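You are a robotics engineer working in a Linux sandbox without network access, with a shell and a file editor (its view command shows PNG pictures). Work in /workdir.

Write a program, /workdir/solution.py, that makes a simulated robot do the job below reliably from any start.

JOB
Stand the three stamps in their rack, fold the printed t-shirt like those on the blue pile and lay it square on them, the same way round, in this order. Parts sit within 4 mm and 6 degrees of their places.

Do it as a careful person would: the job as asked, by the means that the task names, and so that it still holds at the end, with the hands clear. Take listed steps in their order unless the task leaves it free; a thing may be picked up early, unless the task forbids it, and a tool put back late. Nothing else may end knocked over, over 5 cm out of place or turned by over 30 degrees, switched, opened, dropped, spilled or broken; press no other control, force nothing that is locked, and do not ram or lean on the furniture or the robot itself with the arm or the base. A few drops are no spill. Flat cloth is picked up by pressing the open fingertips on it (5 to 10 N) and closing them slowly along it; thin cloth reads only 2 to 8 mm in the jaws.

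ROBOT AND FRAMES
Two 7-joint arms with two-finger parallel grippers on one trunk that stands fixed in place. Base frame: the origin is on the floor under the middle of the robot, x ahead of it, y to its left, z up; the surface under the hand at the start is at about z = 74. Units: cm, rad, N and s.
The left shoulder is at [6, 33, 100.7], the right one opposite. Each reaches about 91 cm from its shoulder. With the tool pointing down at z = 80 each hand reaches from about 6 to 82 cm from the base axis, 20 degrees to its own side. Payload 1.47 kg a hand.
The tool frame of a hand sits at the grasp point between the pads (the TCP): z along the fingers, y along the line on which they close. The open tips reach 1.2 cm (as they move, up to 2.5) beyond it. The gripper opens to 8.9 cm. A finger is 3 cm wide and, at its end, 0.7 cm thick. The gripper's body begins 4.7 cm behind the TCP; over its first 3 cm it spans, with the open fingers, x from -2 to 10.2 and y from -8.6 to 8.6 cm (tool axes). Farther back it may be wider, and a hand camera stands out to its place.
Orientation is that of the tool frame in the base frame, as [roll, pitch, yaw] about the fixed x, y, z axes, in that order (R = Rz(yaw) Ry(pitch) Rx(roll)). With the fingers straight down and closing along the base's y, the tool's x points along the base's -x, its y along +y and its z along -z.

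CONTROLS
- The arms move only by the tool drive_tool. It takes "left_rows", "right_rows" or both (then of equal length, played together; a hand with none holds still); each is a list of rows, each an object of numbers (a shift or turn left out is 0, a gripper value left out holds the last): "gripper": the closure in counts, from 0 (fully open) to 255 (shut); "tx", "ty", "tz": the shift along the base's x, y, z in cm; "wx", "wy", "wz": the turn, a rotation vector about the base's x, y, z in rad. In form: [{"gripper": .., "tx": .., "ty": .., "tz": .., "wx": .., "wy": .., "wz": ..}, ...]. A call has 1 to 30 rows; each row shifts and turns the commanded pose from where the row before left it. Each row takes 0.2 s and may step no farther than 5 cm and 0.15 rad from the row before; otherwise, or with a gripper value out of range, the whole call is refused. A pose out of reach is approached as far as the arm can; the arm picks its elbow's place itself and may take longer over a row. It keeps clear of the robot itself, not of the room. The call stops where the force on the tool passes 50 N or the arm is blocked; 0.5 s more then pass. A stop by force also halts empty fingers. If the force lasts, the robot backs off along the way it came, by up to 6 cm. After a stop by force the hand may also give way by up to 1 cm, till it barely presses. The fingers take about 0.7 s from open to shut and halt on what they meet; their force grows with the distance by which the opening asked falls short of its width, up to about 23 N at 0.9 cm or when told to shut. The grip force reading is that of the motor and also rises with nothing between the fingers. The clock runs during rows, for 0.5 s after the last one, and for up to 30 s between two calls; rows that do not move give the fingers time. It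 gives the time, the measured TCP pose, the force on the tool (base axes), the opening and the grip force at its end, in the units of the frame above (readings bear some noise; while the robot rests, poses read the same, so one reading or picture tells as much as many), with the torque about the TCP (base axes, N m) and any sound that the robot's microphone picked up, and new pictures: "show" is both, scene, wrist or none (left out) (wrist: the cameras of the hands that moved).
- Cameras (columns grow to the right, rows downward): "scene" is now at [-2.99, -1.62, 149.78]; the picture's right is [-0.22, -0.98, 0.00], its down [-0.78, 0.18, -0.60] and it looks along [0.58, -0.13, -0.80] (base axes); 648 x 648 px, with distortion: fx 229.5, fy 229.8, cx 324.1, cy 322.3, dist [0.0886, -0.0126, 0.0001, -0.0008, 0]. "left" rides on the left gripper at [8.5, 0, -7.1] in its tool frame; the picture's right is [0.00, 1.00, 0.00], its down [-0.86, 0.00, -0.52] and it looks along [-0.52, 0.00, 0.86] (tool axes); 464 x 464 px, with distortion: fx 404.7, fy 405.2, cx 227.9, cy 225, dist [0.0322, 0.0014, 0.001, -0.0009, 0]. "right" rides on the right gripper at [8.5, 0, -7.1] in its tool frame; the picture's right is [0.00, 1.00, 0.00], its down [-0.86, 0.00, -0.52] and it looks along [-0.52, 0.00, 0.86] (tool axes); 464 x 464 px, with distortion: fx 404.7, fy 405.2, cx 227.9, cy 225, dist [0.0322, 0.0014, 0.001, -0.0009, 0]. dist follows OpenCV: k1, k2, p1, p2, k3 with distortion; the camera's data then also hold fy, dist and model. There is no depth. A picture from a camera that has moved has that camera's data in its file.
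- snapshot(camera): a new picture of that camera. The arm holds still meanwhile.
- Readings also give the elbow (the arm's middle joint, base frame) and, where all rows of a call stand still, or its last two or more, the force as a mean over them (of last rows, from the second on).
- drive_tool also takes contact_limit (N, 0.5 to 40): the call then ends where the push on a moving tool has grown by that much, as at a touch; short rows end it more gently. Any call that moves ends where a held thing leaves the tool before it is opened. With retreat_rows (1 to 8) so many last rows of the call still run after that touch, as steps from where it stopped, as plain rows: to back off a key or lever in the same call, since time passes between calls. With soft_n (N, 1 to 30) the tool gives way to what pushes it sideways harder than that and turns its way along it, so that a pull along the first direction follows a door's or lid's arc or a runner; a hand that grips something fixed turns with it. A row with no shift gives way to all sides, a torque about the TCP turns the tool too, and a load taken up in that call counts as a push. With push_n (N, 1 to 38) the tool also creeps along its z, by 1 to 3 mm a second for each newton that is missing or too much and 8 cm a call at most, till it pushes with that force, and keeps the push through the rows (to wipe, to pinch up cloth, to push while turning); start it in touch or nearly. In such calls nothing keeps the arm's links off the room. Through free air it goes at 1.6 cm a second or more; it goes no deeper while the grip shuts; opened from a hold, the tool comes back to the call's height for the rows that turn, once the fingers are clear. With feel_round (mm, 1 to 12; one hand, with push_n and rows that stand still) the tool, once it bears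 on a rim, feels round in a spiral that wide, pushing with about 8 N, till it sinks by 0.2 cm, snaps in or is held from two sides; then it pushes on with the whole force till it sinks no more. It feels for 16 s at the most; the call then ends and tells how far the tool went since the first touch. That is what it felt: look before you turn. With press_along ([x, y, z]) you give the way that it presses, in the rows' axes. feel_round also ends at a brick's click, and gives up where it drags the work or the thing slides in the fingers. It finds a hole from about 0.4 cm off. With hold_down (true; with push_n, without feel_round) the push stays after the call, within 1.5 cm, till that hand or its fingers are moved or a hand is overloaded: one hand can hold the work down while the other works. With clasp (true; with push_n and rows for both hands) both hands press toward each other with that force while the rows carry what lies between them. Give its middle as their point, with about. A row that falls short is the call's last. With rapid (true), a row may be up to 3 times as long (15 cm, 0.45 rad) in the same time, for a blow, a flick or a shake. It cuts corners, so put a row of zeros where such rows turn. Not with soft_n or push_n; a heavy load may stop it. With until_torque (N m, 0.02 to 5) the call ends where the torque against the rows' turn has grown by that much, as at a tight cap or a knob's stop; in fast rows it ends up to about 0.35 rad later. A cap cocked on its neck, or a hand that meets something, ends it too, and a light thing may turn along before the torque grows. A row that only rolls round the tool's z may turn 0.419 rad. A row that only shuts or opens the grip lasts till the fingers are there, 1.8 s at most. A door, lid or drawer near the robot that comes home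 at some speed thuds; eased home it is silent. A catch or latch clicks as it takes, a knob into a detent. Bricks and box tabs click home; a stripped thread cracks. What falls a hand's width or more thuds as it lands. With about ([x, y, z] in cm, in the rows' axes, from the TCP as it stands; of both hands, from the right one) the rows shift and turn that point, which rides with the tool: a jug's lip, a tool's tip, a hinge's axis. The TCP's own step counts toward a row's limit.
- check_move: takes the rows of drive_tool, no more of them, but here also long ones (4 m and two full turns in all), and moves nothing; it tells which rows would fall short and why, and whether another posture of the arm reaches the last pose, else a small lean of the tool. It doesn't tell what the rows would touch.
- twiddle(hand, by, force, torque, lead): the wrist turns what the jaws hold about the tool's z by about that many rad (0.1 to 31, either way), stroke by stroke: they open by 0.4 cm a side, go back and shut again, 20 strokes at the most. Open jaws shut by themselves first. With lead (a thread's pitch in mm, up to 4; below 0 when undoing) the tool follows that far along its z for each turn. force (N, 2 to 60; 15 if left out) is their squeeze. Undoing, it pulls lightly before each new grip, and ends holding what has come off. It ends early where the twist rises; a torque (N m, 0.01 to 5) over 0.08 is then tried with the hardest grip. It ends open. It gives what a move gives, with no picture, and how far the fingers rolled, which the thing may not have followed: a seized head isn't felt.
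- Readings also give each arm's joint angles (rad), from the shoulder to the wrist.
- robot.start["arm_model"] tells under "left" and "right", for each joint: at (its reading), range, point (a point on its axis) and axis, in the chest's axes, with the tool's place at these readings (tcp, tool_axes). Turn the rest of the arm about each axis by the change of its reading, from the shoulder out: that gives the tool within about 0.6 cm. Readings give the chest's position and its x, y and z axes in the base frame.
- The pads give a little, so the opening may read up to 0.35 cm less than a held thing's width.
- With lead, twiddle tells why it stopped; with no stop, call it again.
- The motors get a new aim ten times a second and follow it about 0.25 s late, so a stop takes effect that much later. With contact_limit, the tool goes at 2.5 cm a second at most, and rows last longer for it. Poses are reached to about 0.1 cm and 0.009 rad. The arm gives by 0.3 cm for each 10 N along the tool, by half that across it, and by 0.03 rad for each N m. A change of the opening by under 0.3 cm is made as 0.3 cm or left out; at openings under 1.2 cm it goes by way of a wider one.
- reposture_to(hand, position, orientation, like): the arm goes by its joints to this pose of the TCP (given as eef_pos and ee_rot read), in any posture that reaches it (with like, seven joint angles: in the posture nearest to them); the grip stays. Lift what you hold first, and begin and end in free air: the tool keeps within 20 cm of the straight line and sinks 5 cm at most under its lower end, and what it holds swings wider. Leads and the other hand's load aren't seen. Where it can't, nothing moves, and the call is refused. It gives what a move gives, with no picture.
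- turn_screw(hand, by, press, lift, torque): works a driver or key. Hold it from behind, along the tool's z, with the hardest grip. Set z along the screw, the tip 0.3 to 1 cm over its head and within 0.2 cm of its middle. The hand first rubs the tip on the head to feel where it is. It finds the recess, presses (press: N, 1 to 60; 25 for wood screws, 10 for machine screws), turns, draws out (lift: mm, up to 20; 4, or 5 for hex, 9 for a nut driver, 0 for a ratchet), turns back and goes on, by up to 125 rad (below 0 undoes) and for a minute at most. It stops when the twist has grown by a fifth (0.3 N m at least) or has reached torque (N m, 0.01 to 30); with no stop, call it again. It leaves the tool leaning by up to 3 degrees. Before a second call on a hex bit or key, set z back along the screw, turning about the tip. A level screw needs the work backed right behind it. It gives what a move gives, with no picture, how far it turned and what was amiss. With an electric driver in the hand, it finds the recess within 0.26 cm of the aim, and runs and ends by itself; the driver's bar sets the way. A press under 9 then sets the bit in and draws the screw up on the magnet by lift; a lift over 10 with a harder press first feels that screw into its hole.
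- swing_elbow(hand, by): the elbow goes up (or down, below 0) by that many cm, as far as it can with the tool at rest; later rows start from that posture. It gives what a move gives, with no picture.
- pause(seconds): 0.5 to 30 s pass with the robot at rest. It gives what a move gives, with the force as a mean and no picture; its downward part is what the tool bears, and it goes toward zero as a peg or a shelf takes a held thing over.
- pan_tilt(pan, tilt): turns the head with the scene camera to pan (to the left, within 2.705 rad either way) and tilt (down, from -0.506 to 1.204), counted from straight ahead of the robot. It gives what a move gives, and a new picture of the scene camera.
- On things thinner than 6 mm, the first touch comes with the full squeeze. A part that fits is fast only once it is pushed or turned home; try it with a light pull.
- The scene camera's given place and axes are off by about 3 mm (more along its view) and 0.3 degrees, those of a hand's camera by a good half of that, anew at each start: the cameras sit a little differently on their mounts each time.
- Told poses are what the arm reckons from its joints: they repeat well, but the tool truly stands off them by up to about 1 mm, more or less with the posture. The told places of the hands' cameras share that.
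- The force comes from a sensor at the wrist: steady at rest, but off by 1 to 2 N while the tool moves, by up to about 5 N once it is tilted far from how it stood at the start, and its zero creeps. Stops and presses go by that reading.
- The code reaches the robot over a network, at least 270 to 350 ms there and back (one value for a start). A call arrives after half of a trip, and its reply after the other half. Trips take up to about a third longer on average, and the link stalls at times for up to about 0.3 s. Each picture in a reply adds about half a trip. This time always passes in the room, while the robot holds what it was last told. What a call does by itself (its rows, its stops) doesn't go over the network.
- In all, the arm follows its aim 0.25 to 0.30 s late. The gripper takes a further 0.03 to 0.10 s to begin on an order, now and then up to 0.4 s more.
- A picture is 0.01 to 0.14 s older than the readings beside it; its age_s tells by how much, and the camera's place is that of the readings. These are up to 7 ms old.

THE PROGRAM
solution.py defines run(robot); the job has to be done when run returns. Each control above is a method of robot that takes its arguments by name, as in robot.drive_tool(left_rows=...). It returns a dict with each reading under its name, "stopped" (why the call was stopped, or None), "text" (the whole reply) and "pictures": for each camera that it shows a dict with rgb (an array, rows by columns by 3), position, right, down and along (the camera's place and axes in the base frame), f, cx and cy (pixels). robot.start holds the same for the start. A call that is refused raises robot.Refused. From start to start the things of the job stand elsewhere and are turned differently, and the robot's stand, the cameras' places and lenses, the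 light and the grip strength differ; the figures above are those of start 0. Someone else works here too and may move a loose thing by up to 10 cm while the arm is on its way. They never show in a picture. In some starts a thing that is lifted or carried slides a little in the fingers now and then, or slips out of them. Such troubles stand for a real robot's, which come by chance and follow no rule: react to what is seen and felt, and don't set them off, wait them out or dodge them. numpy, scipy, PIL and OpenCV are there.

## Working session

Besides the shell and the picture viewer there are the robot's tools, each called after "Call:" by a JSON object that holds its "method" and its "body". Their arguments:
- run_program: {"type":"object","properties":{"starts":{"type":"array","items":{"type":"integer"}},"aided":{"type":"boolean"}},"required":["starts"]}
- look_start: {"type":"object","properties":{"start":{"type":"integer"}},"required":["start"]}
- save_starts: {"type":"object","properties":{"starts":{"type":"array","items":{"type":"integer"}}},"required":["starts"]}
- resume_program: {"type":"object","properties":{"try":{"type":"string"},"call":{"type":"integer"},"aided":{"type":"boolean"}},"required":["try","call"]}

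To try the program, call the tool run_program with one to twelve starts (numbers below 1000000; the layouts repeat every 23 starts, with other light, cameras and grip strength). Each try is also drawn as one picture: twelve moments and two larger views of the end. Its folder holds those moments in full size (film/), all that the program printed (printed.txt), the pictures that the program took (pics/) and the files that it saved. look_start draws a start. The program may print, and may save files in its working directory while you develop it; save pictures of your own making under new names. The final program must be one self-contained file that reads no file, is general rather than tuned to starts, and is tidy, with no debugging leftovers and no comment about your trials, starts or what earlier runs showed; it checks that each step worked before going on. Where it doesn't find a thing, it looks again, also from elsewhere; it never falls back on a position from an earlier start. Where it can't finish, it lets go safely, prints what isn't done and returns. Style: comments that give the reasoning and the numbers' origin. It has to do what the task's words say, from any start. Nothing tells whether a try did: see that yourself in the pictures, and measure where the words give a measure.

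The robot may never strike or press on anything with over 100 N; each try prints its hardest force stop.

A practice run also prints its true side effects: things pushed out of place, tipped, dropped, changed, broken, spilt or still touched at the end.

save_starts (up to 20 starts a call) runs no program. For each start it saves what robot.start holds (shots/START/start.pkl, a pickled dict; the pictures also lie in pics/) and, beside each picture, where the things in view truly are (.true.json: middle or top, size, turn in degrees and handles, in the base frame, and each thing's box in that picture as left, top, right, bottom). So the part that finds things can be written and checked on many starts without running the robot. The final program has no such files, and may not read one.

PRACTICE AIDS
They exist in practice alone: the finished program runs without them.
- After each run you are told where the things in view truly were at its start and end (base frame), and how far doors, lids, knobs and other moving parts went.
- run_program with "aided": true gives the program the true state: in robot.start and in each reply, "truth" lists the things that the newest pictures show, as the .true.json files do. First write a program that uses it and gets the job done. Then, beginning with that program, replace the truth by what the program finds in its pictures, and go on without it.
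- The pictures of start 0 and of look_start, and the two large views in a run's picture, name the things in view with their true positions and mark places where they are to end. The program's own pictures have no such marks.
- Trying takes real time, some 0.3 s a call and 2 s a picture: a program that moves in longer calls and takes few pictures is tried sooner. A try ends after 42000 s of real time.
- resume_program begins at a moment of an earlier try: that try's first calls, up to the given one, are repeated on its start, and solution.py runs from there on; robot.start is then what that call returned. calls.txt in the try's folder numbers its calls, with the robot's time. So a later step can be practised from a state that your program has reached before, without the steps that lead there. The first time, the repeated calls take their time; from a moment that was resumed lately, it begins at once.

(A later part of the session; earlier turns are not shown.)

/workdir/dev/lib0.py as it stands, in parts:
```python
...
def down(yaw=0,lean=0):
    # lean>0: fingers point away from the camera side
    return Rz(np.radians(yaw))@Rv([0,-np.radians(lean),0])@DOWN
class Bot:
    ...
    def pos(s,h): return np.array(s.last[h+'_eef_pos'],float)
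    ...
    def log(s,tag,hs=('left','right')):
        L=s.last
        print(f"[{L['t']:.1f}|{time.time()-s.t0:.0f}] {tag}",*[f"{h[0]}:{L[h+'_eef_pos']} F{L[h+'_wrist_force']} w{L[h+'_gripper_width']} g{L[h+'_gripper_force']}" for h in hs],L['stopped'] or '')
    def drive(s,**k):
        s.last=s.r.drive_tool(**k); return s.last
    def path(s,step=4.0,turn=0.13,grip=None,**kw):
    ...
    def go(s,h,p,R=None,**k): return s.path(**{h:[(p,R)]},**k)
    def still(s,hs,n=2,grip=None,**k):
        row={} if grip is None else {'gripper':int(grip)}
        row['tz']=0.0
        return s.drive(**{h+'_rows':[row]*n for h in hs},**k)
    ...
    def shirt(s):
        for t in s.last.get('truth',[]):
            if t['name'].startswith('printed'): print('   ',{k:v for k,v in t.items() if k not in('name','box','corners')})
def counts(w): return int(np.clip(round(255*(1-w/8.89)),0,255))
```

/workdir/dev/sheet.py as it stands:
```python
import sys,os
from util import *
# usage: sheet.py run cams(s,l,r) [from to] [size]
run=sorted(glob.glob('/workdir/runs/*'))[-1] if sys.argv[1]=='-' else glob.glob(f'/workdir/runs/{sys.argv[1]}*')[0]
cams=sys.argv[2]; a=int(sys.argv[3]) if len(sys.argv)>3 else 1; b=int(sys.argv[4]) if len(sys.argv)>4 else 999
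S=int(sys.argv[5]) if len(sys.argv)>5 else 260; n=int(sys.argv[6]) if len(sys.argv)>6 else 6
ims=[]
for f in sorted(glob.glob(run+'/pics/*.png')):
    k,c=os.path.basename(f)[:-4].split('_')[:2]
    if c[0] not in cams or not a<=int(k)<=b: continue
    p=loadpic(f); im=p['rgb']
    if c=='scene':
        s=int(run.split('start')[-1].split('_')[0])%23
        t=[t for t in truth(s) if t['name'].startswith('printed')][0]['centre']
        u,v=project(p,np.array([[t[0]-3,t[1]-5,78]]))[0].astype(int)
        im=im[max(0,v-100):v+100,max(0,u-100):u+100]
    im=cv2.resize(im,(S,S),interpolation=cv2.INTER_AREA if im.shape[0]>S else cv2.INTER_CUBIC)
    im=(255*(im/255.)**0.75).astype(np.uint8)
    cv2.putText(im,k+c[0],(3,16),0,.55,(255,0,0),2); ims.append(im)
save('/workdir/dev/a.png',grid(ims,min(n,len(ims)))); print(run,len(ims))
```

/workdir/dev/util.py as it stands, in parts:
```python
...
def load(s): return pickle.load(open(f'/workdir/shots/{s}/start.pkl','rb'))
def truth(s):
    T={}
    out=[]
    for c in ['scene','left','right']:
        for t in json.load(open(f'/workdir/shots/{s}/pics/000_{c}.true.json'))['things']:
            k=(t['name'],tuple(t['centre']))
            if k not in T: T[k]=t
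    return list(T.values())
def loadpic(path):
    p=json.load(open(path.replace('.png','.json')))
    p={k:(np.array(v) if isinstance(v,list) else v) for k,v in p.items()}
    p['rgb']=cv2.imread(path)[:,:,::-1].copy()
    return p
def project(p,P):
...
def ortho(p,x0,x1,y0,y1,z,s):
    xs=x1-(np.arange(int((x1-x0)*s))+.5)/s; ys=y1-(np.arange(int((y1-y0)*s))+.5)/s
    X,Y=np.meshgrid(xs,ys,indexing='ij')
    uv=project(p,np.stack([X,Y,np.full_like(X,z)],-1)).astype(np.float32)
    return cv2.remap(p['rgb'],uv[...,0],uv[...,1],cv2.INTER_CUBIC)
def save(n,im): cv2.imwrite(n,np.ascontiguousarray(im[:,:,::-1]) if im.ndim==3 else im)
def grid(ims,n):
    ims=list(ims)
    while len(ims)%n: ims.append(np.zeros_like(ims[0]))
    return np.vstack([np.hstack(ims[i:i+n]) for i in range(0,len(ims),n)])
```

View /workdir/dev/a.png

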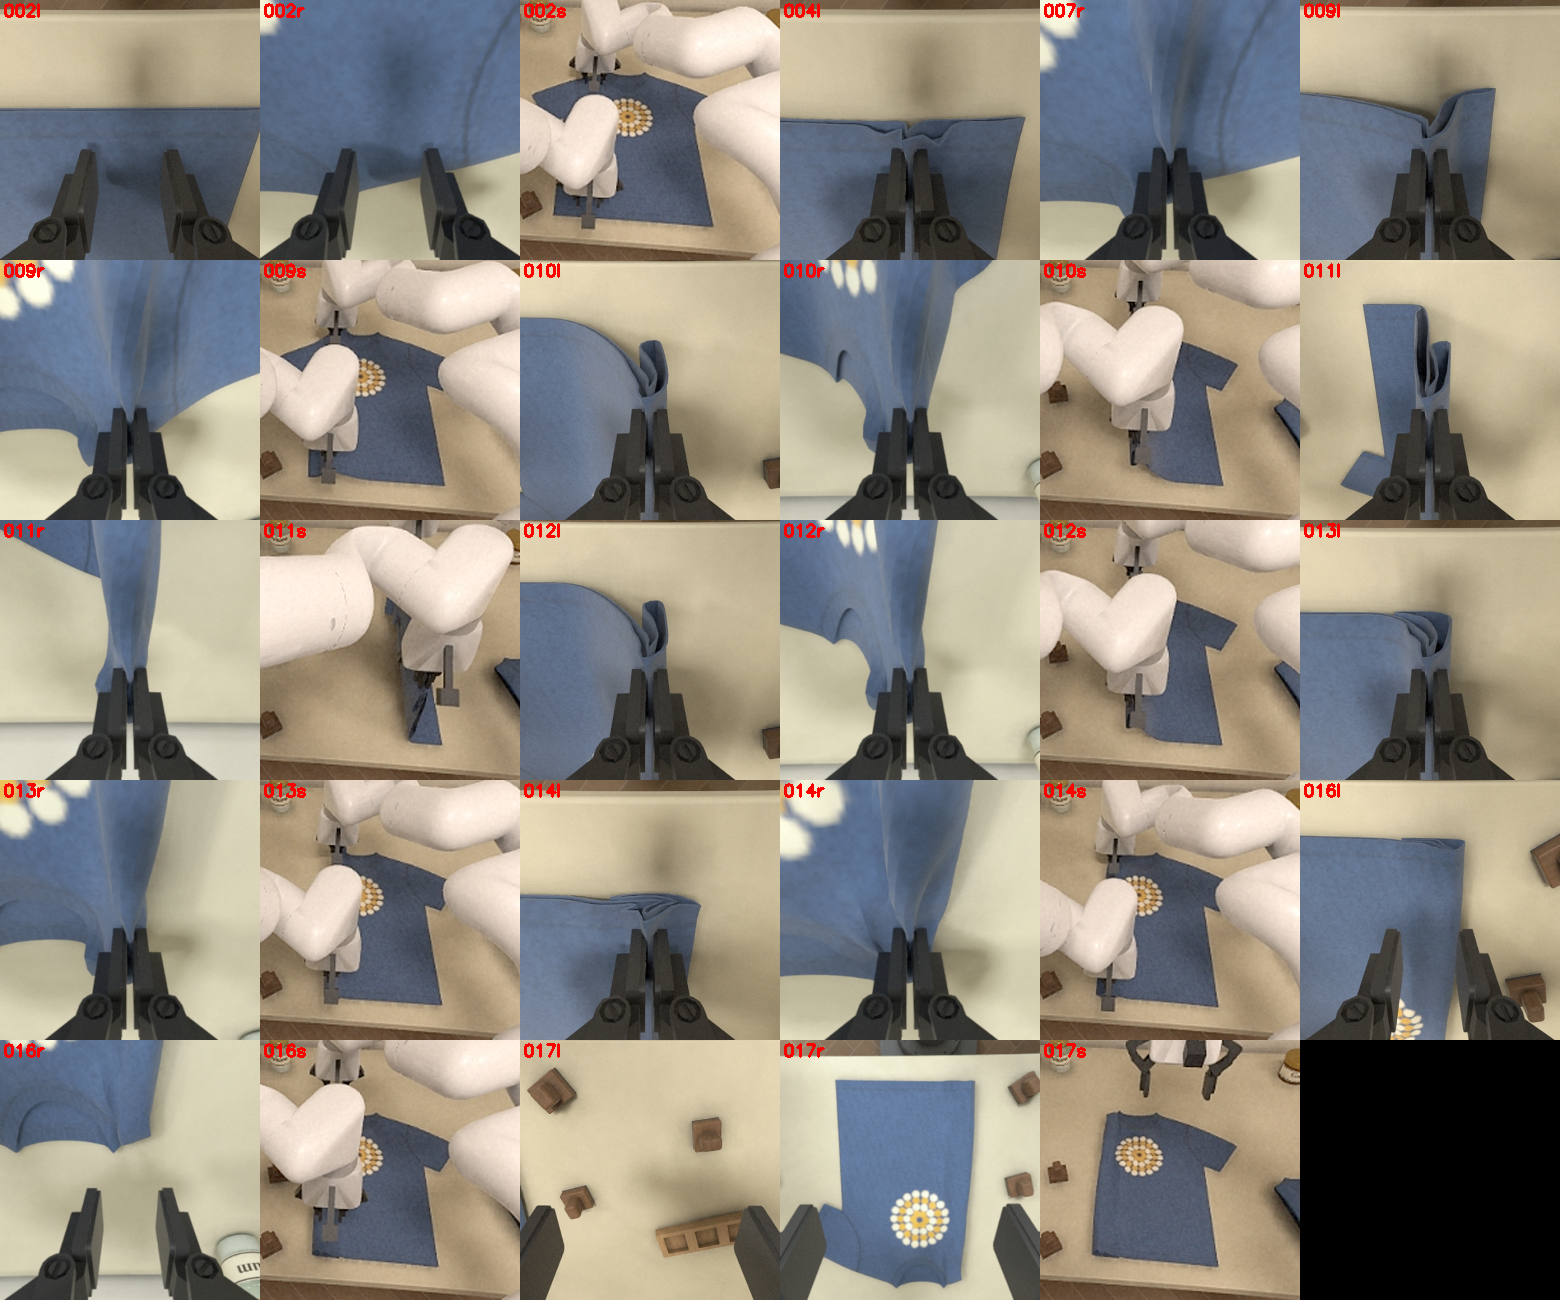

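```bash
cd /workdir/dev; cat ../runs/005_start15/calls.txt | cut -c1-150; python3 -c "
from util import *
R='../runs/005_start15/pics/'
g=lambda im:(255*(im/255.)**0.7).astype(np.uint8)
a=ortho(loadpic(R+'017_right.png'),25,83,-45,13,74.5,12)
ims=[cv2.resize(loadpic(R+n+'.png')['rgb'],(348,348)) for n in ('016_left','016_right','014_left','011_left')]
save('a.png',g(np.hstack([a,grid(ims,2)])))"
```

```text
1 3.6 s drive_tool
2 5.2 s drive_tool
3 7.7 s drive_tool
4 11.8 s drive_tool
5 13.9 s drive_tool
6 18.0 s drive_tool
7 20.7 s drive_tool
8 23.6 s drive_tool
9 26.8 s drive_tool
10 30.9 s drive_tool
11 33.9 s drive_tool
12 36.2 s drive_tool
13 38.4 s drive_tool
14 40.9 s drive_tool
15 44.4 s drive_tool
```

View /workdir/dev/a.png

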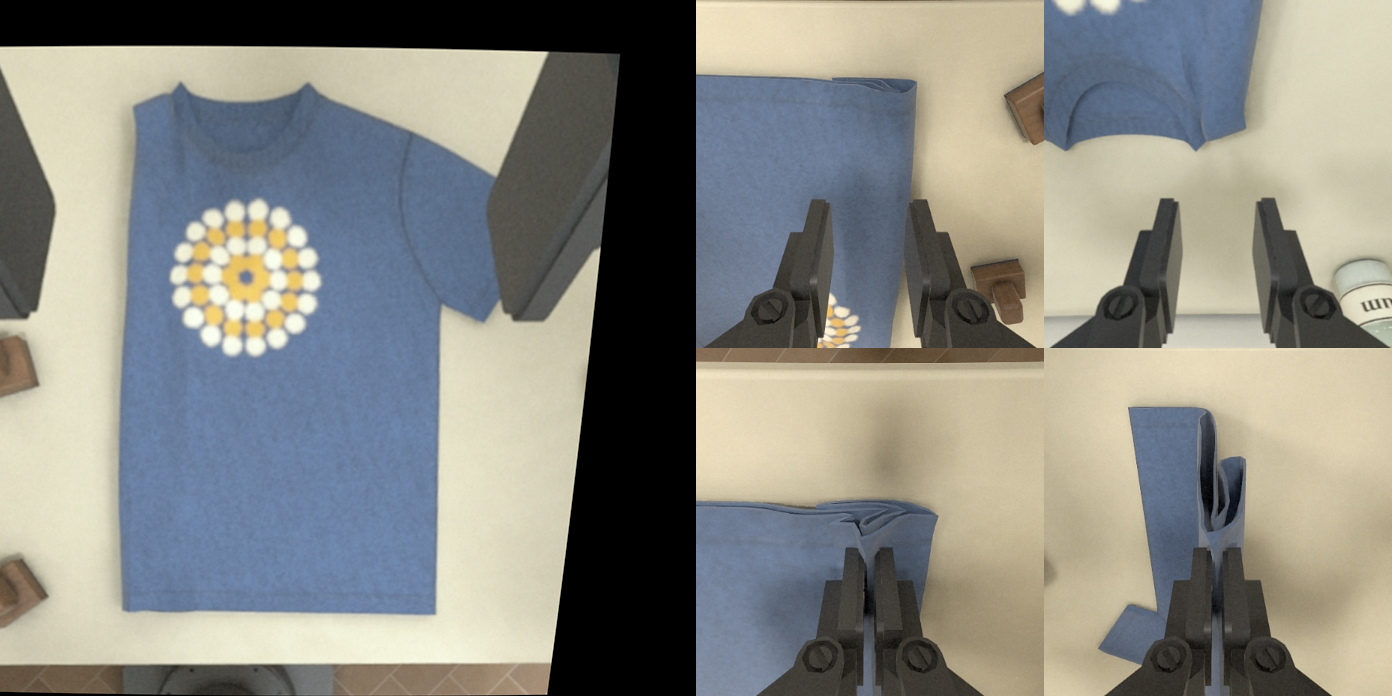

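```bash
cd /workdir; cat >> dev/lib0.py <<'E'
SH={'left':np.array([6,33,100.7]),'right':np.array([6,-33,100.7])}
def stretch(h,p,R):
    z=R[:,2]; d=np.array(p)-24.7*z-SH[h]; a=d@z
    return np.hypot(a,np.linalg.norm(d-a*z)-7.6)
def R2(a):
    a=np.radians(a); return np.array([[np.cos(a),-np.sin(a)],[np.sin(a),np.cos(a)]])
def true_shirt(r):
    t=[t for t in r['truth'] if t['name'].startswith('printed')][0]
    P=np.array(t['own_corners']+[t['neck']])[:,:2]
    M=np.array([[0,16.65],[0,-16.65],[34.6,-25.2],[34.6,25.2],[43.4,0]])-[23.1,0]
    A=M-M.mean(0); B=P-P.mean(0)
    a=np.degrees(np.arctan2((A[:,0]*B[:,1]-A[:,1]*B[:,0]).sum(),(A*B).sum()))
    c=P.mean(0)-R2(a)@M.mean(0)
    print('   shirt',c.round(2),round(a,1),'res',np.linalg.norm(M@R2(a).T+c-P,axis=1).round(1),'top',t['top_z'])
    return c,a
def true_stamps(b):
    T=b.r.start['truth']
    rack=[t for t in T if t['name']=='stamp rack'][0]
    for k,t in enumerate([t for t in T if t['name']=='carved stamp']):
        p=np.array(t['centre'][:2]); q=np.array(rack['centre'][:2])+R2(rack['yaw'])@[0,6.2*(k-1)]
        off=90*(k==1)
        R=down((t['yaw']+off-10)%180+10); Q=down((rack['yaw']+off-10)%180+10)
        b.go('left',[*p,86],R,grip=counts(5),show='wrist')
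        b.go('left',[*p,78.7],R,step=2,grip=counts(4),show='wrist'); b.log('at',['left'])
        b.still(['left'],3,255); b.log('grip',['left'])
        b.go('left',[*p,88],R,show='wrist')
        b.go('left',[*q,88],Q,show='wrist')
        b.go('left',[*q,81.6],Q,step=2); b.log(f'over {q.round(2)}',['left'])
        b.go('left',[*q,81.2],Q,step=.2,show='wrist'); b.log(f'over',['left'])
        b.go('left',[*q,78.5],Q,step=.25,contact_limit=4,show='wrist'); b.log(f'in',['left'])
        if b.pos('left')[2]>80.3:
            b.still(['left'],3,push_n=6,feel_round=3); b.log('feel',['left']); print(b.last['text'].split('\n')[-2:])
        b.still(['left'],2,counts(4))
        b.go('left',[*q,90],Q,show='wrist')
def drag(b,c0,a0,c1,a1,pl,pr,yl,yr,f=4,w=7,n=20):
    H=('left','right')
    def at(t,z):
        c=c0+(np.array(c1)-c0)*t; a=a0+(a1-a0)*t
        return dict(left=([*(c+R2(a)@pl),z],down(yl+a-a0)),right=([*(c+R2(a)@pr),z],down(yr+a-a0)))
    for t in (0,1): print('stretch',[round(stretch(h,*v),1) for h,v in at(t,76).items()])
    b.path(**{h:[at(0,88)[h],at(0,77.3)[h]] for h in H},grip=counts(w)); b.log('above')
    b.still(H,5,push_n=f); b.log('pressed')
    rows={h:[] for h in H}
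    for i in range(n):
        for h in H:
            d=np.array(at((i+1)/n,0)[h][0])-at(i/n,0)[h][0]
            rows[h].append(dict(tx=d[0],ty=d[1],wz=np.radians(a1-a0)/n))
    b.drive(left_rows=rows['left'],right_rows=rows['right'],push_n=f,show='both'); b.log('dragged'); print(b.last['text'].split('\n')[-2:])
    b.path(**{h:[at(1,90)[h]] for h in H},show='both'); b.log('up')
    return true_shirt(b.last)
E
cat > dev/e3.py <<'E'
def run(robot):
    b=Bot(robot)
    c,a=true_shirt(robot.start)
    true_stamps(b)
    r=robot.check_move(left_rows=[dict(tx=50.),dict(tx=-50.)]); print({k:v for k,v in r.items() if k!='truth'})
    if c[0]>68:
        c,a=drag(b,c,a,[66,-20],-45,[-17,12],[2,-11],90,0,n=14)
        c,a=drag(b,c,a,[63,-13],-90,[-16,1],[10,-6],135,-45,n=14)
    else:
        c,a=drag(b,c,a,[54,-14],-90,[-14,10],[9,-10],135,-45,n=24)
    b.path(left=[([40,35,100],down(45,0))],right=[([c[0]-5,c[1],118],down(0,-25))],grip=0,show='both'); b.log('a'); b.shirt()
E
cat dev/lib0.py dev/e3.py > solution.py
```

```text
(no output)
```

Call:
{"method": "run_program", "body": {"starts": [12,16], "aided": true}}

```text
start 12: the program ran to its end; ended at 125 s after 43 calls; force stops 0; side effects: none; picture: runs/006_start12/film.png
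truly, at the start (base frame, cm): stamp rack middle [60.7, 19.5, 75.0], turned -86.0 degrees; carved stamp middle [54.4, -5.2, 76.3], turned 171.0 degrees; carved stamp middle [57.5, 3.8, 76.3], turned -52.0 degrees; carved stamp middle [65.1, 4.8, 76.3], turned 38.0 degrees; printed t-shirt middle [70.1, -30.0, 74.2], its own corners (two of the hem, then the upper outer ends) [[47.0, -13.3, 74.2], [47.0, -46.6, 74.2], [81.6, -55.2, 74.3], [81.6, -4.8, 74.3]], the middle of its top edge [90.4, -30.0, 74.2], 100% lying open
truly, at the end (base frame, cm): stamp rack middle [60.8, 20.2, 75.0], turned -88.0 degrees; carved stamp middle [54.7, 19.9, 77.3], turned 92.0 degrees; carved stamp middle [60.8, 20.2, 77.3], turned 93.0 degrees; carved stamp middle [67.0, 20.6, 77.8], turned 93.0 degrees; printed t-shirt middle [62.5, -13.3, 74.2], its own corners (two of the hem, then the upper outer ends) [[77.7, 10.7, 74.2], [44.7, 8.9, 74.2], [40.6, -26.1, 70.4], [88.2, -23.2, 74.2]], the middle of its top edge [63.5, -33.5, 74.2], 100% lying open
nged by as much as was asked; the commanded pose now lies on the row's line, as far along as the tool got
[90.6|99] feel l:[67.06, 20.22, 80.59] F[-5.2, 1.5, 7.7] w2.81 g27.8 
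['chest axes: [[1.0, 0.0, 0.0003], [0.0, 1.0, 0.0], [-0.0003, 0.0, 1.0]]', 'head pan, tilt: [-0.269, 0.864]']
{'stopped': None, 'text': 'left hand would fall short: row 1, 2 (row 1: the arm is stretched; short by 41.3 cm and 0.0 rad; another posture of the arm reaches the last pose)', 'left hand would fall short': 'row 1, 2 (row 1: the arm is stretched; short by 41.3 cm and 0.0 rad; another posture of the arm reaches the last pose)', 'pictures': {}}
stretch [np.float64(61.8), np.float64(59.0)]
stretch [np.float64(57.5), np.float64(46.2)]
[98.5|106] above l:[53.14, -18.0, 77.25] F[-0.2, 0.1, 0.1] w6.99 g0.0 r:[72.03, -41.0, 77.25] F[-0.5, 0.0, 0.0] w6.99 g0.0 
[100.5|117] pressed l:[53.15, -17.98, 76.21] F[0.0, -0.1, 0.6] w6.99 g0.5 r:[72.08, -40.92, 76.35] F[-0.2, 0.1, 0.1] w6.99 g0.0 
[104.2|172] dragged l:[62.51, 0.51, 76.09] F[-1.2, -0.9, 4.5] w7.04 g1.2 r:[59.67, -29.19, 76.12] F[0.4, -0.2, 3.0] w7.04 g0.6 
['chest axes: [[1.0, 0.0, 0.0001], [0.0, 1.0, -0.0001], [-0.0001, 0.0001, 1.0]]', 'head pan, tilt: [-0.269, 0.864]']
[107.2|191] up l:[62.51, 0.59, 89.67] F[-0.1, 0.0, -0.1] w6.99 g0.0 r:[59.57, -29.13, 89.71] F[-0.1, -0.1, -0.2] w6.99 g0.0 
   shirt [ 66.47 -20.11] -44.5 res [0.6 2.3 0.4 0.8 0.6] top 74.7
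stretch [np.float64(57.0), np.float64(55.8)]
stretch [np.float64(57.7), np.float64(44.4)]
[112.5|194] above l:[55.71, -8.26, 77.35] F[-0.2, -0.1, 0.0] w6.99 g0.3 r:[69.42, -31.36, 77.28] F[-0.1, 0.0, 0.0] w6.99 g0.0 
[114.4|199] pressed l:[55.72, -8.25, 76.38] F[-0.3, -0.2, 0.0] w6.99 g0.0 r:[69.42, -31.33, 76.31] F[-0.1, 0.0, -0.1] w6.99 g0.1 
[118.2|233] dragged l:[64.01, 2.87, 76.09] F[-1.5, -1.0, 4.3] w7.04 g1.2 r:[57.15, -23.06, 76.06] F[1.0, -0.7, 5.1] w7.04 g2.0 
['chest axes: [[1.0, 0.0, 0.0001], [0.0, 1.0, 0.0], [-0.0001, 0.0, 1.0]]', 'head pan, tilt: [-0.269, 0.864]']
[120.3|249] up l:[63.9, 3.07, 89.59] F[-0.1, -0.1, -0.3] w6.99 g0.0 r:[56.8, -22.9, 89.74] F[-0.2, -0.1, -0.4] w6.99 g0.1 
   shirt [ 62.98 -13.22] -86.3 res [0.4 0.2 2.  0.7 0.8] top 74.7
[124.0|253] a l:[45.52, 27.65, 97.7] F[-0.2, -0.2, 0.1] w8.88 g0.0 r:[57.6, -15.9, 110.31] F[-0.3, 0.3, 0.0] w8.88 g0.0 
    {'centre': [62.5, -13.3, 74.2], 'top_z': 74.7, 'own_corners': [[77.7, 10.7, 74.2], [44.7, 8.9, 74.2], [40.6, -26.1, 70.4], [88.2, -23.2, 74.2]], 'lies_open': 1.0, 'neck': [63.5, -33.5, 74.2]}

start 16: the program ran to its end; ended at 85 s after 36 calls; force stops 0; side effects: none; picture: runs/006_start16/film.png
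truly, at the start (base frame, cm): stamp rack middle [68.9, 18.3, 75.0], turned 54.0 degrees; carved stamp middle [49.3, 23.2, 76.3], turned 99.0 degrees; carved stamp middle [41.3, 29.0, 76.3], turned 113.0 degrees; carved stamp middle [42.4, 15.2, 76.3], turned -172.0 degrees; printed t-shirt middle [60.1, -20.0, 74.2], its own corners (two of the hem, then the upper outer ends) [[37.0, -3.3, 74.2], [37.0, -36.6, 74.2], [71.6, -45.2, 74.3], [71.6, 5.2, 74.3]], the middle of its top edge [80.4, -20.0, 74.2], 100% lying open
truly, at the end (base frame, cm): stamp rack middle [68.9, 18.3, 75.0], turned 54.0 degrees; carved stamp middle [54.6, 31.5, 76.3], turned 96.0 degrees; carved stamp middle [68.8, 18.3, 77.3], turned -126.0 degrees; carved stamp middle [63.9, 21.9, 77.3], turned 53.0 degrees; printed t-shirt middle [53.6, -14.6, 74.2], its own corners (two of the hem, then the upper outer ends) [[66.9, 10.6, 74.2], [34.0, 5.8, 74.2], [30.6, -29.2, 72.9], [80.1, -22.5, 74.2]], the middle of its top edge [56.2, -34.5, 74.2], 100% lying open
] at l:[41.39, 29.04, 78.7] F[0.3, -0.4, 0.1] w4.0 g0.0 
[28.3|24] grip l:[41.37, 29.02, 78.72] F[0.3, -0.3, 0.1] w2.01 g28.1 
[36.1|33] over [68.9 18.3] l:[68.97, 18.34, 81.54] F[0.1, -0.1, -0.1] w2.01 g28.1 
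[37.3|35] over l:[68.85, 18.25, 81.2] F[0.0, 0.0, -0.6] w2.01 g28.0 
[40.0|38] in l:[68.9, 18.31, 79.79] F[-0.1, -0.2, 0.6] w2.01 g28.2 stopped in row 8 (left hand): the force on the tool changed by as much as was asked; the commanded pose now lies on the row's line, as far along as the tool got
[47.6|45] at l:[42.52, 15.29, 78.71] F[0.4, -0.3, -0.2] w4.0 g0.1 
[49.6|47] grip l:[42.47, 15.28, 78.75] F[0.4, -0.2, 0.6] w2.79 g27.8 
[57.7|56] over [63.88 21.94] l:[63.87, 21.94, 81.63] F[-0.1, -0.2, -0.6] w2.79 g27.8 
[59.1|58] over l:[63.9, 21.94, 81.22] F[0.1, -0.3, -0.5] w2.79 g28.0 
[61.8|61] in l:[63.91, 21.96, 79.61] F[0.4, 0.1, 0.3] w2.79 g27.9 stopped in row 9 (left hand): the force on the tool changed by as much as was asked; the commanded pose now lies on the row's line, as far along as the tool got
{'stopped': None, 'text': 'left hand would fall short: row 1, 2 (row 1: joint 1 at its end (1 is at the shoulder); short by 38.0 cm and 0.0 rad; another posture of the arm reaches the last pose)', 'left hand would fall short': 'row 1, 2 (row 1: joint 1 at its end (1 is at the shoulder); short by 38.0 cm and 0.0 rad; another posture of the arm reaches the last pose)', 'pictures': {}}
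stretch [np.float64(51.2), np.float64(55.6)]
stretch [np.float64(59.1), np.float64(31.7)]
[69.0|67] above l:[46.11, -10.11, 77.37] F[-0.1, -0.2, 0.1] w7.01 g0.1 r:[69.11, -30.01, 77.36] F[-0.1, -0.3, 0.8] w7.01 g0.2 
[70.9|73] pressed l:[46.12, -10.02, 76.44] F[0.1, 0.0, 0.0] w7.01 g0.1 r:[69.05, -29.98, 76.42] F[-0.3, -0.1, 0.7] w7.01 g0.0 
[76.5|158] dragged l:[64.04, -0.05, 75.97] F[-1.5, 0.6, 4.3] w7.04 g0.5 r:[43.98, -23.05, 76.08] F[0.8, -0.8, 3.8] w7.04 g0.7 
['chest axes: [[1.0, 0.0, 0.0001], [0.0, 1.0, 0.0], [-0.0001, 0.0, 1.0]]', 'head pan, tilt: [-0.126, 0.922]']
[78.7|179] up l:[64.05, 0.06, 89.81] F[0.1, 0.2, 0.0] w7.01 g0.0 r:[43.94, -22.96, 89.84] F[-0.4, 0.0, 1.0] w7.01 g0.0 
   shirt [ 53.64 -14.53] -82.1 res [0.1 0.3 0.4 0.1 0.3] top 74.7
[84.8|184] a l:[39.82, 34.98, 100.02] F[-0.1, -0.1, 0.0] w8.87 g0.2 r:[48.66, -14.63, 117.83] F[0.0, -0.4, 0.8] w8.87 g0.0 
    {'centre': [53.6, -14.6, 74.2], 'top_z': 74.7, 'own_corners': [[66.9, 10.6, 74.2], [34.0, 5.8, 74.2], [30.6, -29.2, 72.9], [80.1, -22.5, 74.2]], 'lies_open': 1.0, 'neck': [56.2, -34.5, 74.2]}
```

```bash
cd /workdir/dev; ls ../runs; cat ../runs/*start12/printed.txt | cut -c1-170 | head -40
```

```text
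002_start1
004_start0
005_start15
006_start12
006_start16
   shirt [ 70.1  -29.98] -0.0 res [0. 0. 0. 0. 0.] top 74.8
[7.2|5] at l:[54.36, -5.17, 78.73] F[-0.1, -0.1, 0.1] w4.0 g0.1 
[9.1|7] grip l:[54.34, -5.16, 78.73] F[0.1, -0.3, 0.4] w2.81 g27.6 
[15.9|14] over [54.52 19.07] l:[54.52, 19.12, 81.64] F[-0.2, 0.1, 0.0] w2.81 g27.7 
[17.4|17] over l:[54.47, 18.97, 81.2] F[-0.1, -0.1, -0.2] w2.81 g27.9 
[19.3|19] in l:[54.53, 18.98, 80.73] F[-0.1, -0.1, 0.3] w2.81 g27.4 stopped in row 4 (left hand): the force on the tool changed by as much as was asked; the commanded pos
[24.7|25] feel l:[54.6, 19.25, 79.73] F[-0.1, 0.0, 0.8] w2.81 g27.9 stopped in row 3 (left hand): it sank and bears again, or is held from two sides; the commanded pose i
['head pan, tilt: [-0.269, 0.864]', 'stopped in row 3 (left hand): it sank and bears again, or is held from two sides; the commanded pose is now the measured one']
[32.3|32] at l:[57.58, 3.82, 78.76] F[0.1, -0.2, 0.3] w4.0 g0.0 
[34.5|33] grip l:[57.56, 3.81, 78.76] F[-0.2, -0.2, 0.2] w2.0 g28.0 
[42.8|43] over [60.7 19.5] l:[60.7, 19.46, 81.6] F[-0.1, -0.1, -0.3] w2.0 g28.5 
[44.3|45] over l:[60.69, 19.44, 81.21] F[0.0, -0.1, -0.2] w2.0 g27.7 
[46.2|47] in l:[60.7, 19.5, 80.74] F[-0.3, 0.1, 0.4] w2.0 g28.1 stopped in row 4 (left hand): the force on the tool changed by as much as was asked; the commanded pose no
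[51.6|54] feel l:[60.69, 19.82, 79.76] F[-0.2, -0.1, -0.1] w2.0 g28.4 stopped in row 3 (left hand): it sank and bears again, or is held from two sides; the commanded pose
['head pan, tilt: [-0.269, 0.864]', 'stopped in row 3 (left hand): it sank and bears again, or is held from two sides; the commanded pose is now the measured one']
[61.6|63] at l:[65.13, 4.77, 78.7] F[0.0, -0.4, 0.3] w4.0 g0.0 
[63.4|64] grip l:[65.08, 4.76, 78.68] F[0.1, -0.1, 0.2] w2.81 g28.3 
[69.5|71] over [66.88 19.93] l:[66.89, 19.97, 81.65] F[-0.2, -0.3, 0.0] w2.81 g27.9 
[71.0|73] over l:[66.85, 19.92, 81.2] F[-0.1, 0.0, -0.1] w2.81 g28.6 
[72.9|75] in l:[66.93, 19.92, 80.69] F[-0.2, -0.2, 0.5] w2.81 g28.0 stopped in row 5 (left hand): the force on the tool changed by as much as was asked; the commanded pos
[90.6|99] feel l:[67.06, 20.22, 80.59] F[-5.2, 1.5, 7.7] w2.81 g27.8 
['chest axes: [[1.0, 0.0, 0.0003], [0.0, 1.0, 0.0], [-0.0003, 0.0, 1.0]]', 'head pan, tilt: [-0.269, 0.864]']
{'stopped': None, 'text': 'left hand would fall short: row 1, 2 (row 1: the arm is stretched; short by 41.3 cm and 0.0 rad; another posture of the arm reaches the last po
stretch [np.float64(61.8), np.float64(59.0)]
stretch [np.float64(57.5), np.float64(46.2)]
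[98.5|106] above l:[53.14, -18.0, 77.25] F[-0.2, 0.1, 0.1] w6.99 g0.0 r:[72.03, -41.0, 77.25] F[-0.5, 0.0, 0.0] w6.99 g0.0 
[100.5|117] pressed l:[53.15, -17.98, 76.21] F[0.0, -0.1, 0.6] w6.99 g0.5 r:[72.08, -40.92, 76.35] F[-0.2, 0.1, 0.1] w6.99 g0.0 
[104.2|172] dragged l:[62.51, 0.51, 76.09] F[-1.2, -0.9, 4.5] w7.04 g1.2 r:[59.67, -29.19, 76.12] F[0.4, -0.2, 3.0] w7.04 g0.6 
['chest axes: [[1.0, 0.0, 0.0001], [0.0, 1.0, -0.0001], [-0.0001, 0.0001, 1.0]]', 'head pan, tilt: [-0.269, 0.864]']
[107.2|191] up l:[62.51, 0.59, 89.67] F[-0.1, 0.0, -0.1] w6.99 g0.0 r:[59.57, -29.13, 89.71] F[-0.1, -0.1, -0.2] w6.99 g0.0 
   shirt [ 66.47 -20.11] -44.5 res [0.6 2.3 0.4 0.8 0.6] top 74.7
stretch [np.float64(57.0), np.float64(55.8)]
stretch [np.float64(57.7), np.float64(44.4)]
[112.5|194] above l:[55.71, -8.26, 77.35] F[-0.2, -0.1, 0.0] w6.99 g0.3 r:[69.42, -31.36, 77.28] F[-0.1, 0.0, 0.0] w6.99 g0.0 
[114.4|199] pressed l:[55.72, -8.25, 76.38] F[-0.3, -0.2, 0.0] w6.99 g0.0 r:[69.42, -31.33, 76.31] F[-0.1, 0.0, -0.1] w6.99 g0.1 
[118.2|233] dragged l:[64.01, 2.87, 76.09] F[-1.5, -1.0, 4.3] w7.04 g1.2 r:[57.15, -23.06, 76.06] F[1.0, -0.7, 5.1] w7.04 g2.0 
['chest axes: [[1.0, 0.0, 0.0001], [0.0, 1.0, 0.0], [-0.0001, 0.0, 1.0]]', 'head pan, tilt: [-0.269, 0.864]']
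[120.3|249] up l:[63.9, 3.07, 89.59] F[-0.1, -0.1, -0.3] w6.99 g0.0 r:[56.8, -22.9, 89.74] F[-0.2, -0.1, -0.4] w6.99 g0.1 
   shirt [ 62.98 -13.22] -86.3 res [0.4 0.2 2.  0.7 0.8] top 74.7
[124.0|253] a l:[45.52, 27.65, 97.7] F[-0.2, -0.2, 0.1] w8.88 g0.0 r:[57.6, -15.9, 110.31] F[-0.3, 0.3, 0.0] w8.88 g0.0 
```

```bash
cd /workdir/dev; head -5 ../runs/006_start16/printed.txt | cut -c1-120; python3 sheet.py 006_start16 l 0 9 260 6; cp a.png b.png; python3 sheet.py 006_start12 l 1 12 260 6; cp a.png c.png;  python3 sheet.py 006_start12 s 1 99 260 6; python3 -c "
from util import *
ims=[cv2.imread(n)[:260,:,::-1] for n in ('b.png','c.png','a.png')]
f=sorted(glob.glob('../runs/006_start16/pics/*right.png'))[-1]
ims[2]=np.hstack([ims[2],cv2.resize(loadpic(f)['rgb'],(260,260))])
save('a.png',np.vstack([i[:,:1560] for i in ims]))"
```

```text
   shirt [ 60.1  -19.98] -0.0 res [0. 0. 0. 0. 0.] top 74.8
[5.4|4] at l:[49.28, 23.19, 78.75] F[-0.2, 0.0, 0.4] w4.0 g0.0 
[7.4|6] grip l:[49.22, 23.14, 78.75] F[-0.1, 0.0, 0.0] w0.0 g22.8 
[13.5|11] over [73.92 14.66] l:[73.92, 14.62, 81.64] F[0.1, 0.2, 0.4] w0.0 g22.8 
[14.9|13] over l:[73.91, 14.65, 81.2] F[0.2, -0.2, 0.0] w0.0 g23.3 
/workdir/runs/006_start16 6
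/workdir/runs/006_start12 6
/workdir/runs/006_start12 5
```

View /workdir/dev/a.png

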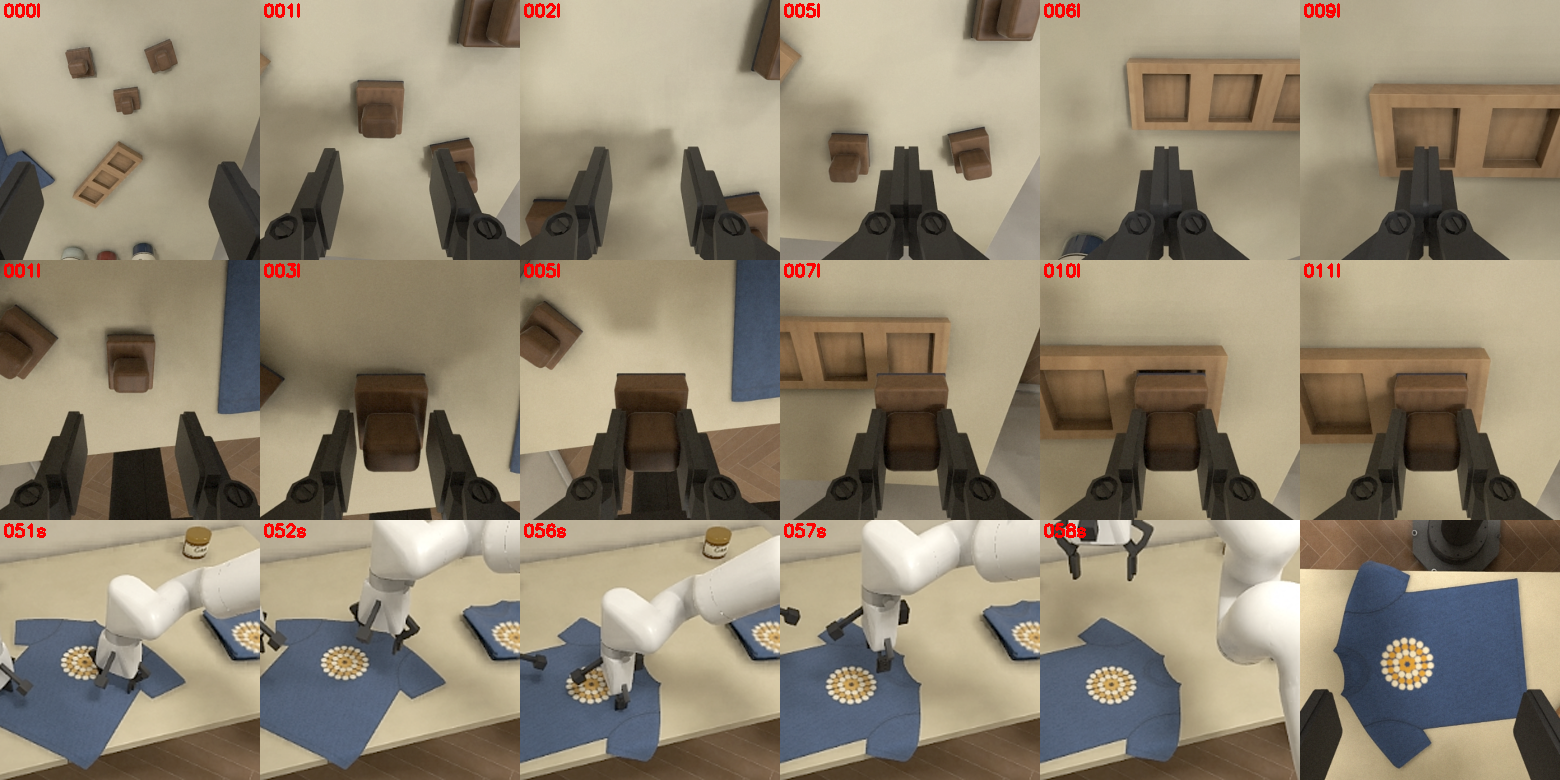

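```bash
cd /workdir/dev; cat > m1.py <<'E'
from util import *
def lo(p,c,yaw,z,hx,hy,s):
    a=np.radians(yaw); U,V=np.meshgrid(hx-(np.arange(int(2*hx*s))+.5)/s,hy-(np.arange(int(2*hy*s))+.5)/s,indexing='ij')
    P=np.stack([c[0]+U*np.cos(a)-V*np.sin(a),c[1]+U*np.sin(a)+V*np.cos(a),0*U+z],-1)
    uv=project(p,P).astype(np.float32); im=cv2.remap(p['rgb'],uv[...,0],uv[...,1],cv2.INTER_CUBIC)
    return (255*(im/255.)**0.6).astype(np.uint8)
if __name__=='__main__':
    R='../runs/004_start0/pics/'
    a=lo(loadpic(R+'003_left.png'),[57.5,13.5],0,76,4,10,50)
    p=loadpic(R+'002_left.png'); q=loadpic('../runs/006_start12/pics/001_left.png')
    b=np.hstack([lo(p,[47.8,16.4],22,z,2.5,2.5,50) for z in (74,75.5,76,78.6)])
    c=np.hstack([lo(q,[54.4,-5.2],171,z,2.5,2.5,50) for z in (74,75.5,76,78.6)])
    save('a.png',np.vstack([a,b,c]))
E
python3 m1.py
```

```text
(no output)
```

View /workdir/dev/a.png

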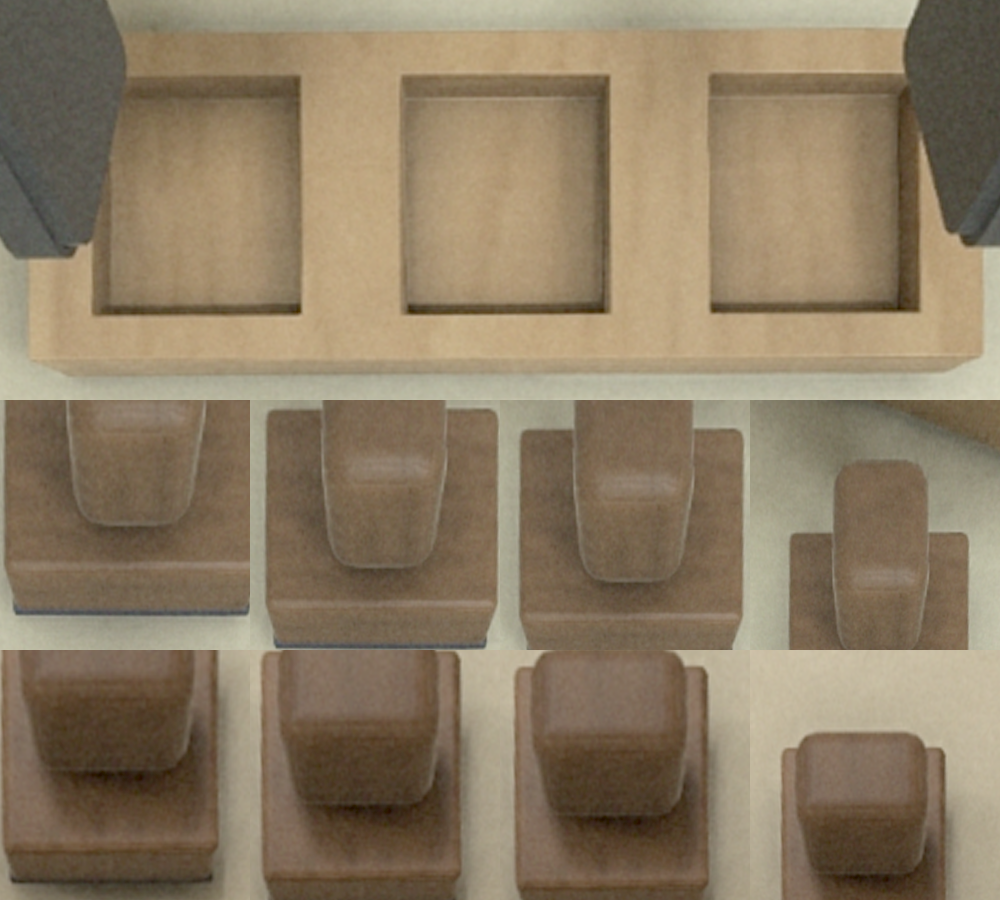

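```bash
cd /workdir/dev; cat > m2.py <<'E'
from util import *
import collections
S=collections.defaultdict(list)
def R2(a):
    a=np.radians(a); return np.array([[np.cos(a),-np.sin(a)],[np.sin(a),np.cos(a)]])
for s in range(23):
    d=load(s); T=truth(s)
    for c,p in d['pictures'].items():
        L=np.log(cv2.GaussianBlur(p['rgb'].astype(np.float32),(0,0),0.8)+4)
        F=np.stack([L[...,0]-L[...,1],L[...,2]-L[...,0],L[...,1]],-1)
        X,Y=np.meshgrid(np.arange(45,90.),np.arange(-60,40.))
        uv=project(p,np.stack([X,Y,0*X+74],-1)).reshape(-1,2).astype(int); n=len(L)
        uv=uv[((uv>=0)&(uv<n)).all(1)]; f=F[uv[:,1],uv[:,0]]; f=f[f[:,2]>np.percentile(f[:,2],90)-0.35]; tab=np.median(f,0)
        S[c[0]=='s','table'].append(tab); S[c[0]=='s','tablespread'].extend(f[::40]-tab)
        def at(name,P):
            u,v=np.round(project(p,np.array([P]))[0]).astype(int)
            if 0<=u<n and 0<=v<(n if c=='scene' else 280): S[c[0]=='s',name].append(F[v,u]-tab)
        for t in T:
            C=np.array(t['centre'])
            if t['name']=='carved stamp': at('stamp',C); at('stamp',C+[0,0,2.3])
            if t['name']=='stamp rack':
                for k in (-3.1,3.1): at('rack',[*(C[:2]+R2(t['yaw'])@[0,k]),76])
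                at('pocket',C)
            if t['name'].startswith('printed'):
                for o in ([-10,0,0],[-15,10,0],[0,12,0],[0,-12,0]): at('shirt',C+o)
        if c!='scene': S[False,'finger'].extend([F[400,20]-tab,F[400,440]-tab])
for k in sorted(S): print(k,len(S[k]),np.percentile(S[k],[2,50,98],axis=0).T.round(2).tolist())
p=load(0)['pictures']['scene']
def back(p,uv,z):
    K=np.array([[p['f'],0,p['cx']],[0,p['fy'],p['cy']],[0,0,1]]); n=cv2.undistortPoints(np.array(uv,float).reshape(-1,1,2),K,p['dist'])[:,0]
    d=n[:,:1]*p['right']+n[:,1:]*p['down']+p['along']; return p['position']+d*((z-p['position'][2])/d[:,2:])
print('wall',back(p,[[180,420],[176,455]],0))
print('jars',back(p,[[217,264],[241,257],[262,257],[395,239]],74))
p=load(1)['pictures']['right']
p=loadpic(sorted(glob.glob('../runs/006_start16/pics/*right.png'))[-1])
L=np.log(cv2.GaussianBlur(p['rgb'].astype(np.float32),(0,0),0.8)+4); m=(L[...,2]-L[...,0]>0.1).astype(np.uint8)
c=max(cv2.findContours(m,0,1)[0],key=len); c=cv2.approxPolyDP(c,2.0,True)[:,0]
W=back(p,c,74.3)[:,:2]; h=np.array([66.9+34,10.6+5.8])/2
print(((W-h)@R2(-81.8)).round(1).tolist())
E
python3 m2.py
```

```text
(False, 'finger') 92 [[-0.05, -0.0, 0.05], [-0.03, 0.05, 0.13], [-1.61, -1.46, -1.27]]
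(False, 'pocket') 9 [[0.2, 0.23, 0.23], [-0.48, -0.43, -0.36], [-0.99, -0.64, -0.45]]
(False, 'rack') 19 [[0.19, 0.21, 0.23], [-0.47, -0.4, -0.36], [-0.81, -0.46, -0.28]]
(False, 'shirt') 69 [[-0.31, -0.28, -0.25], [0.72, 0.77, 0.83], [-1.04, -0.79, -0.64]]
(False, 'stamp') 127 [[0.19, 0.26, 0.3], [-0.56, -0.41, -0.22], [-1.29, -0.89, -0.69]]
(False, 'table') 46 [[0.0, 0.1, 0.15], [-0.46, -0.35, -0.14], [4.91, 5.11, 5.33]]
(False, 'tablespread') 1227 [[-0.02, 0.0, 0.03], [-0.07, 0.0, 0.05], [-0.26, 0.0, 0.13]]
(True, 'pocket') 23 [[0.08, 0.23, 0.26], [-0.52, -0.45, -0.12], [-1.43, -0.66, -0.49]]
(True, 'rack') 46 [[0.14, 0.21, 0.23], [-0.46, -0.39, -0.25], [-1.01, -0.44, -0.34]]
(True, 'shirt') 92 [[-0.3, -0.27, -0.17], [0.53, 0.75, 0.8], [-1.15, -0.8, -0.65]]
(True, 'stamp') 138 [[0.08, 0.25, 0.3], [-0.57, -0.42, -0.15], [-1.32, -0.95, -0.43]]
(True, 'table') 23 [[0.02, 0.1, 0.17], [-0.47, -0.34, -0.16], [4.94, 5.1, 5.23]]
(True, 'tablespread') 1465 [[-0.06, -0.0, 0.06], [-0.11, -0.0, 0.23], [-0.25, -0.0, 0.14]]
wall [[53.76721113 73.89314722  0.        ]
 [35.3019298  72.88690294  0.        ]]
jars [[ 98.62390452  29.69459478  74.        ]
 [101.91075134  18.29578761  74.        ]
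 [ 99.84078037   7.96609866  74.        ]
 [ 99.25458184 -64.59840005  74.        ]]
[[34.9, -23.9], [39.5, -16.3], [43.0, -7.7], [44.4, -5.7], [43.6, -4.5], [42.9, -0.6], [43.4, 3.1], [44.4, 5.0], [43.2, 6.6], [39.7, 15.6], [34.3, 24.9], [32.9, 25.1], [25.0, 20.2], [26.4, 16.8], [25.8, 16.1], [3.3, 16.2], [1.3, 10.9], [0.3, 10.2], [0.2, -15.4], [0.5, -16.4], [25.6, -16.7], [25.9, -17.5], [24.6, -20.0], [24.7, -20.6], [27.6, -22.6], [32.6, -24.7]]
```

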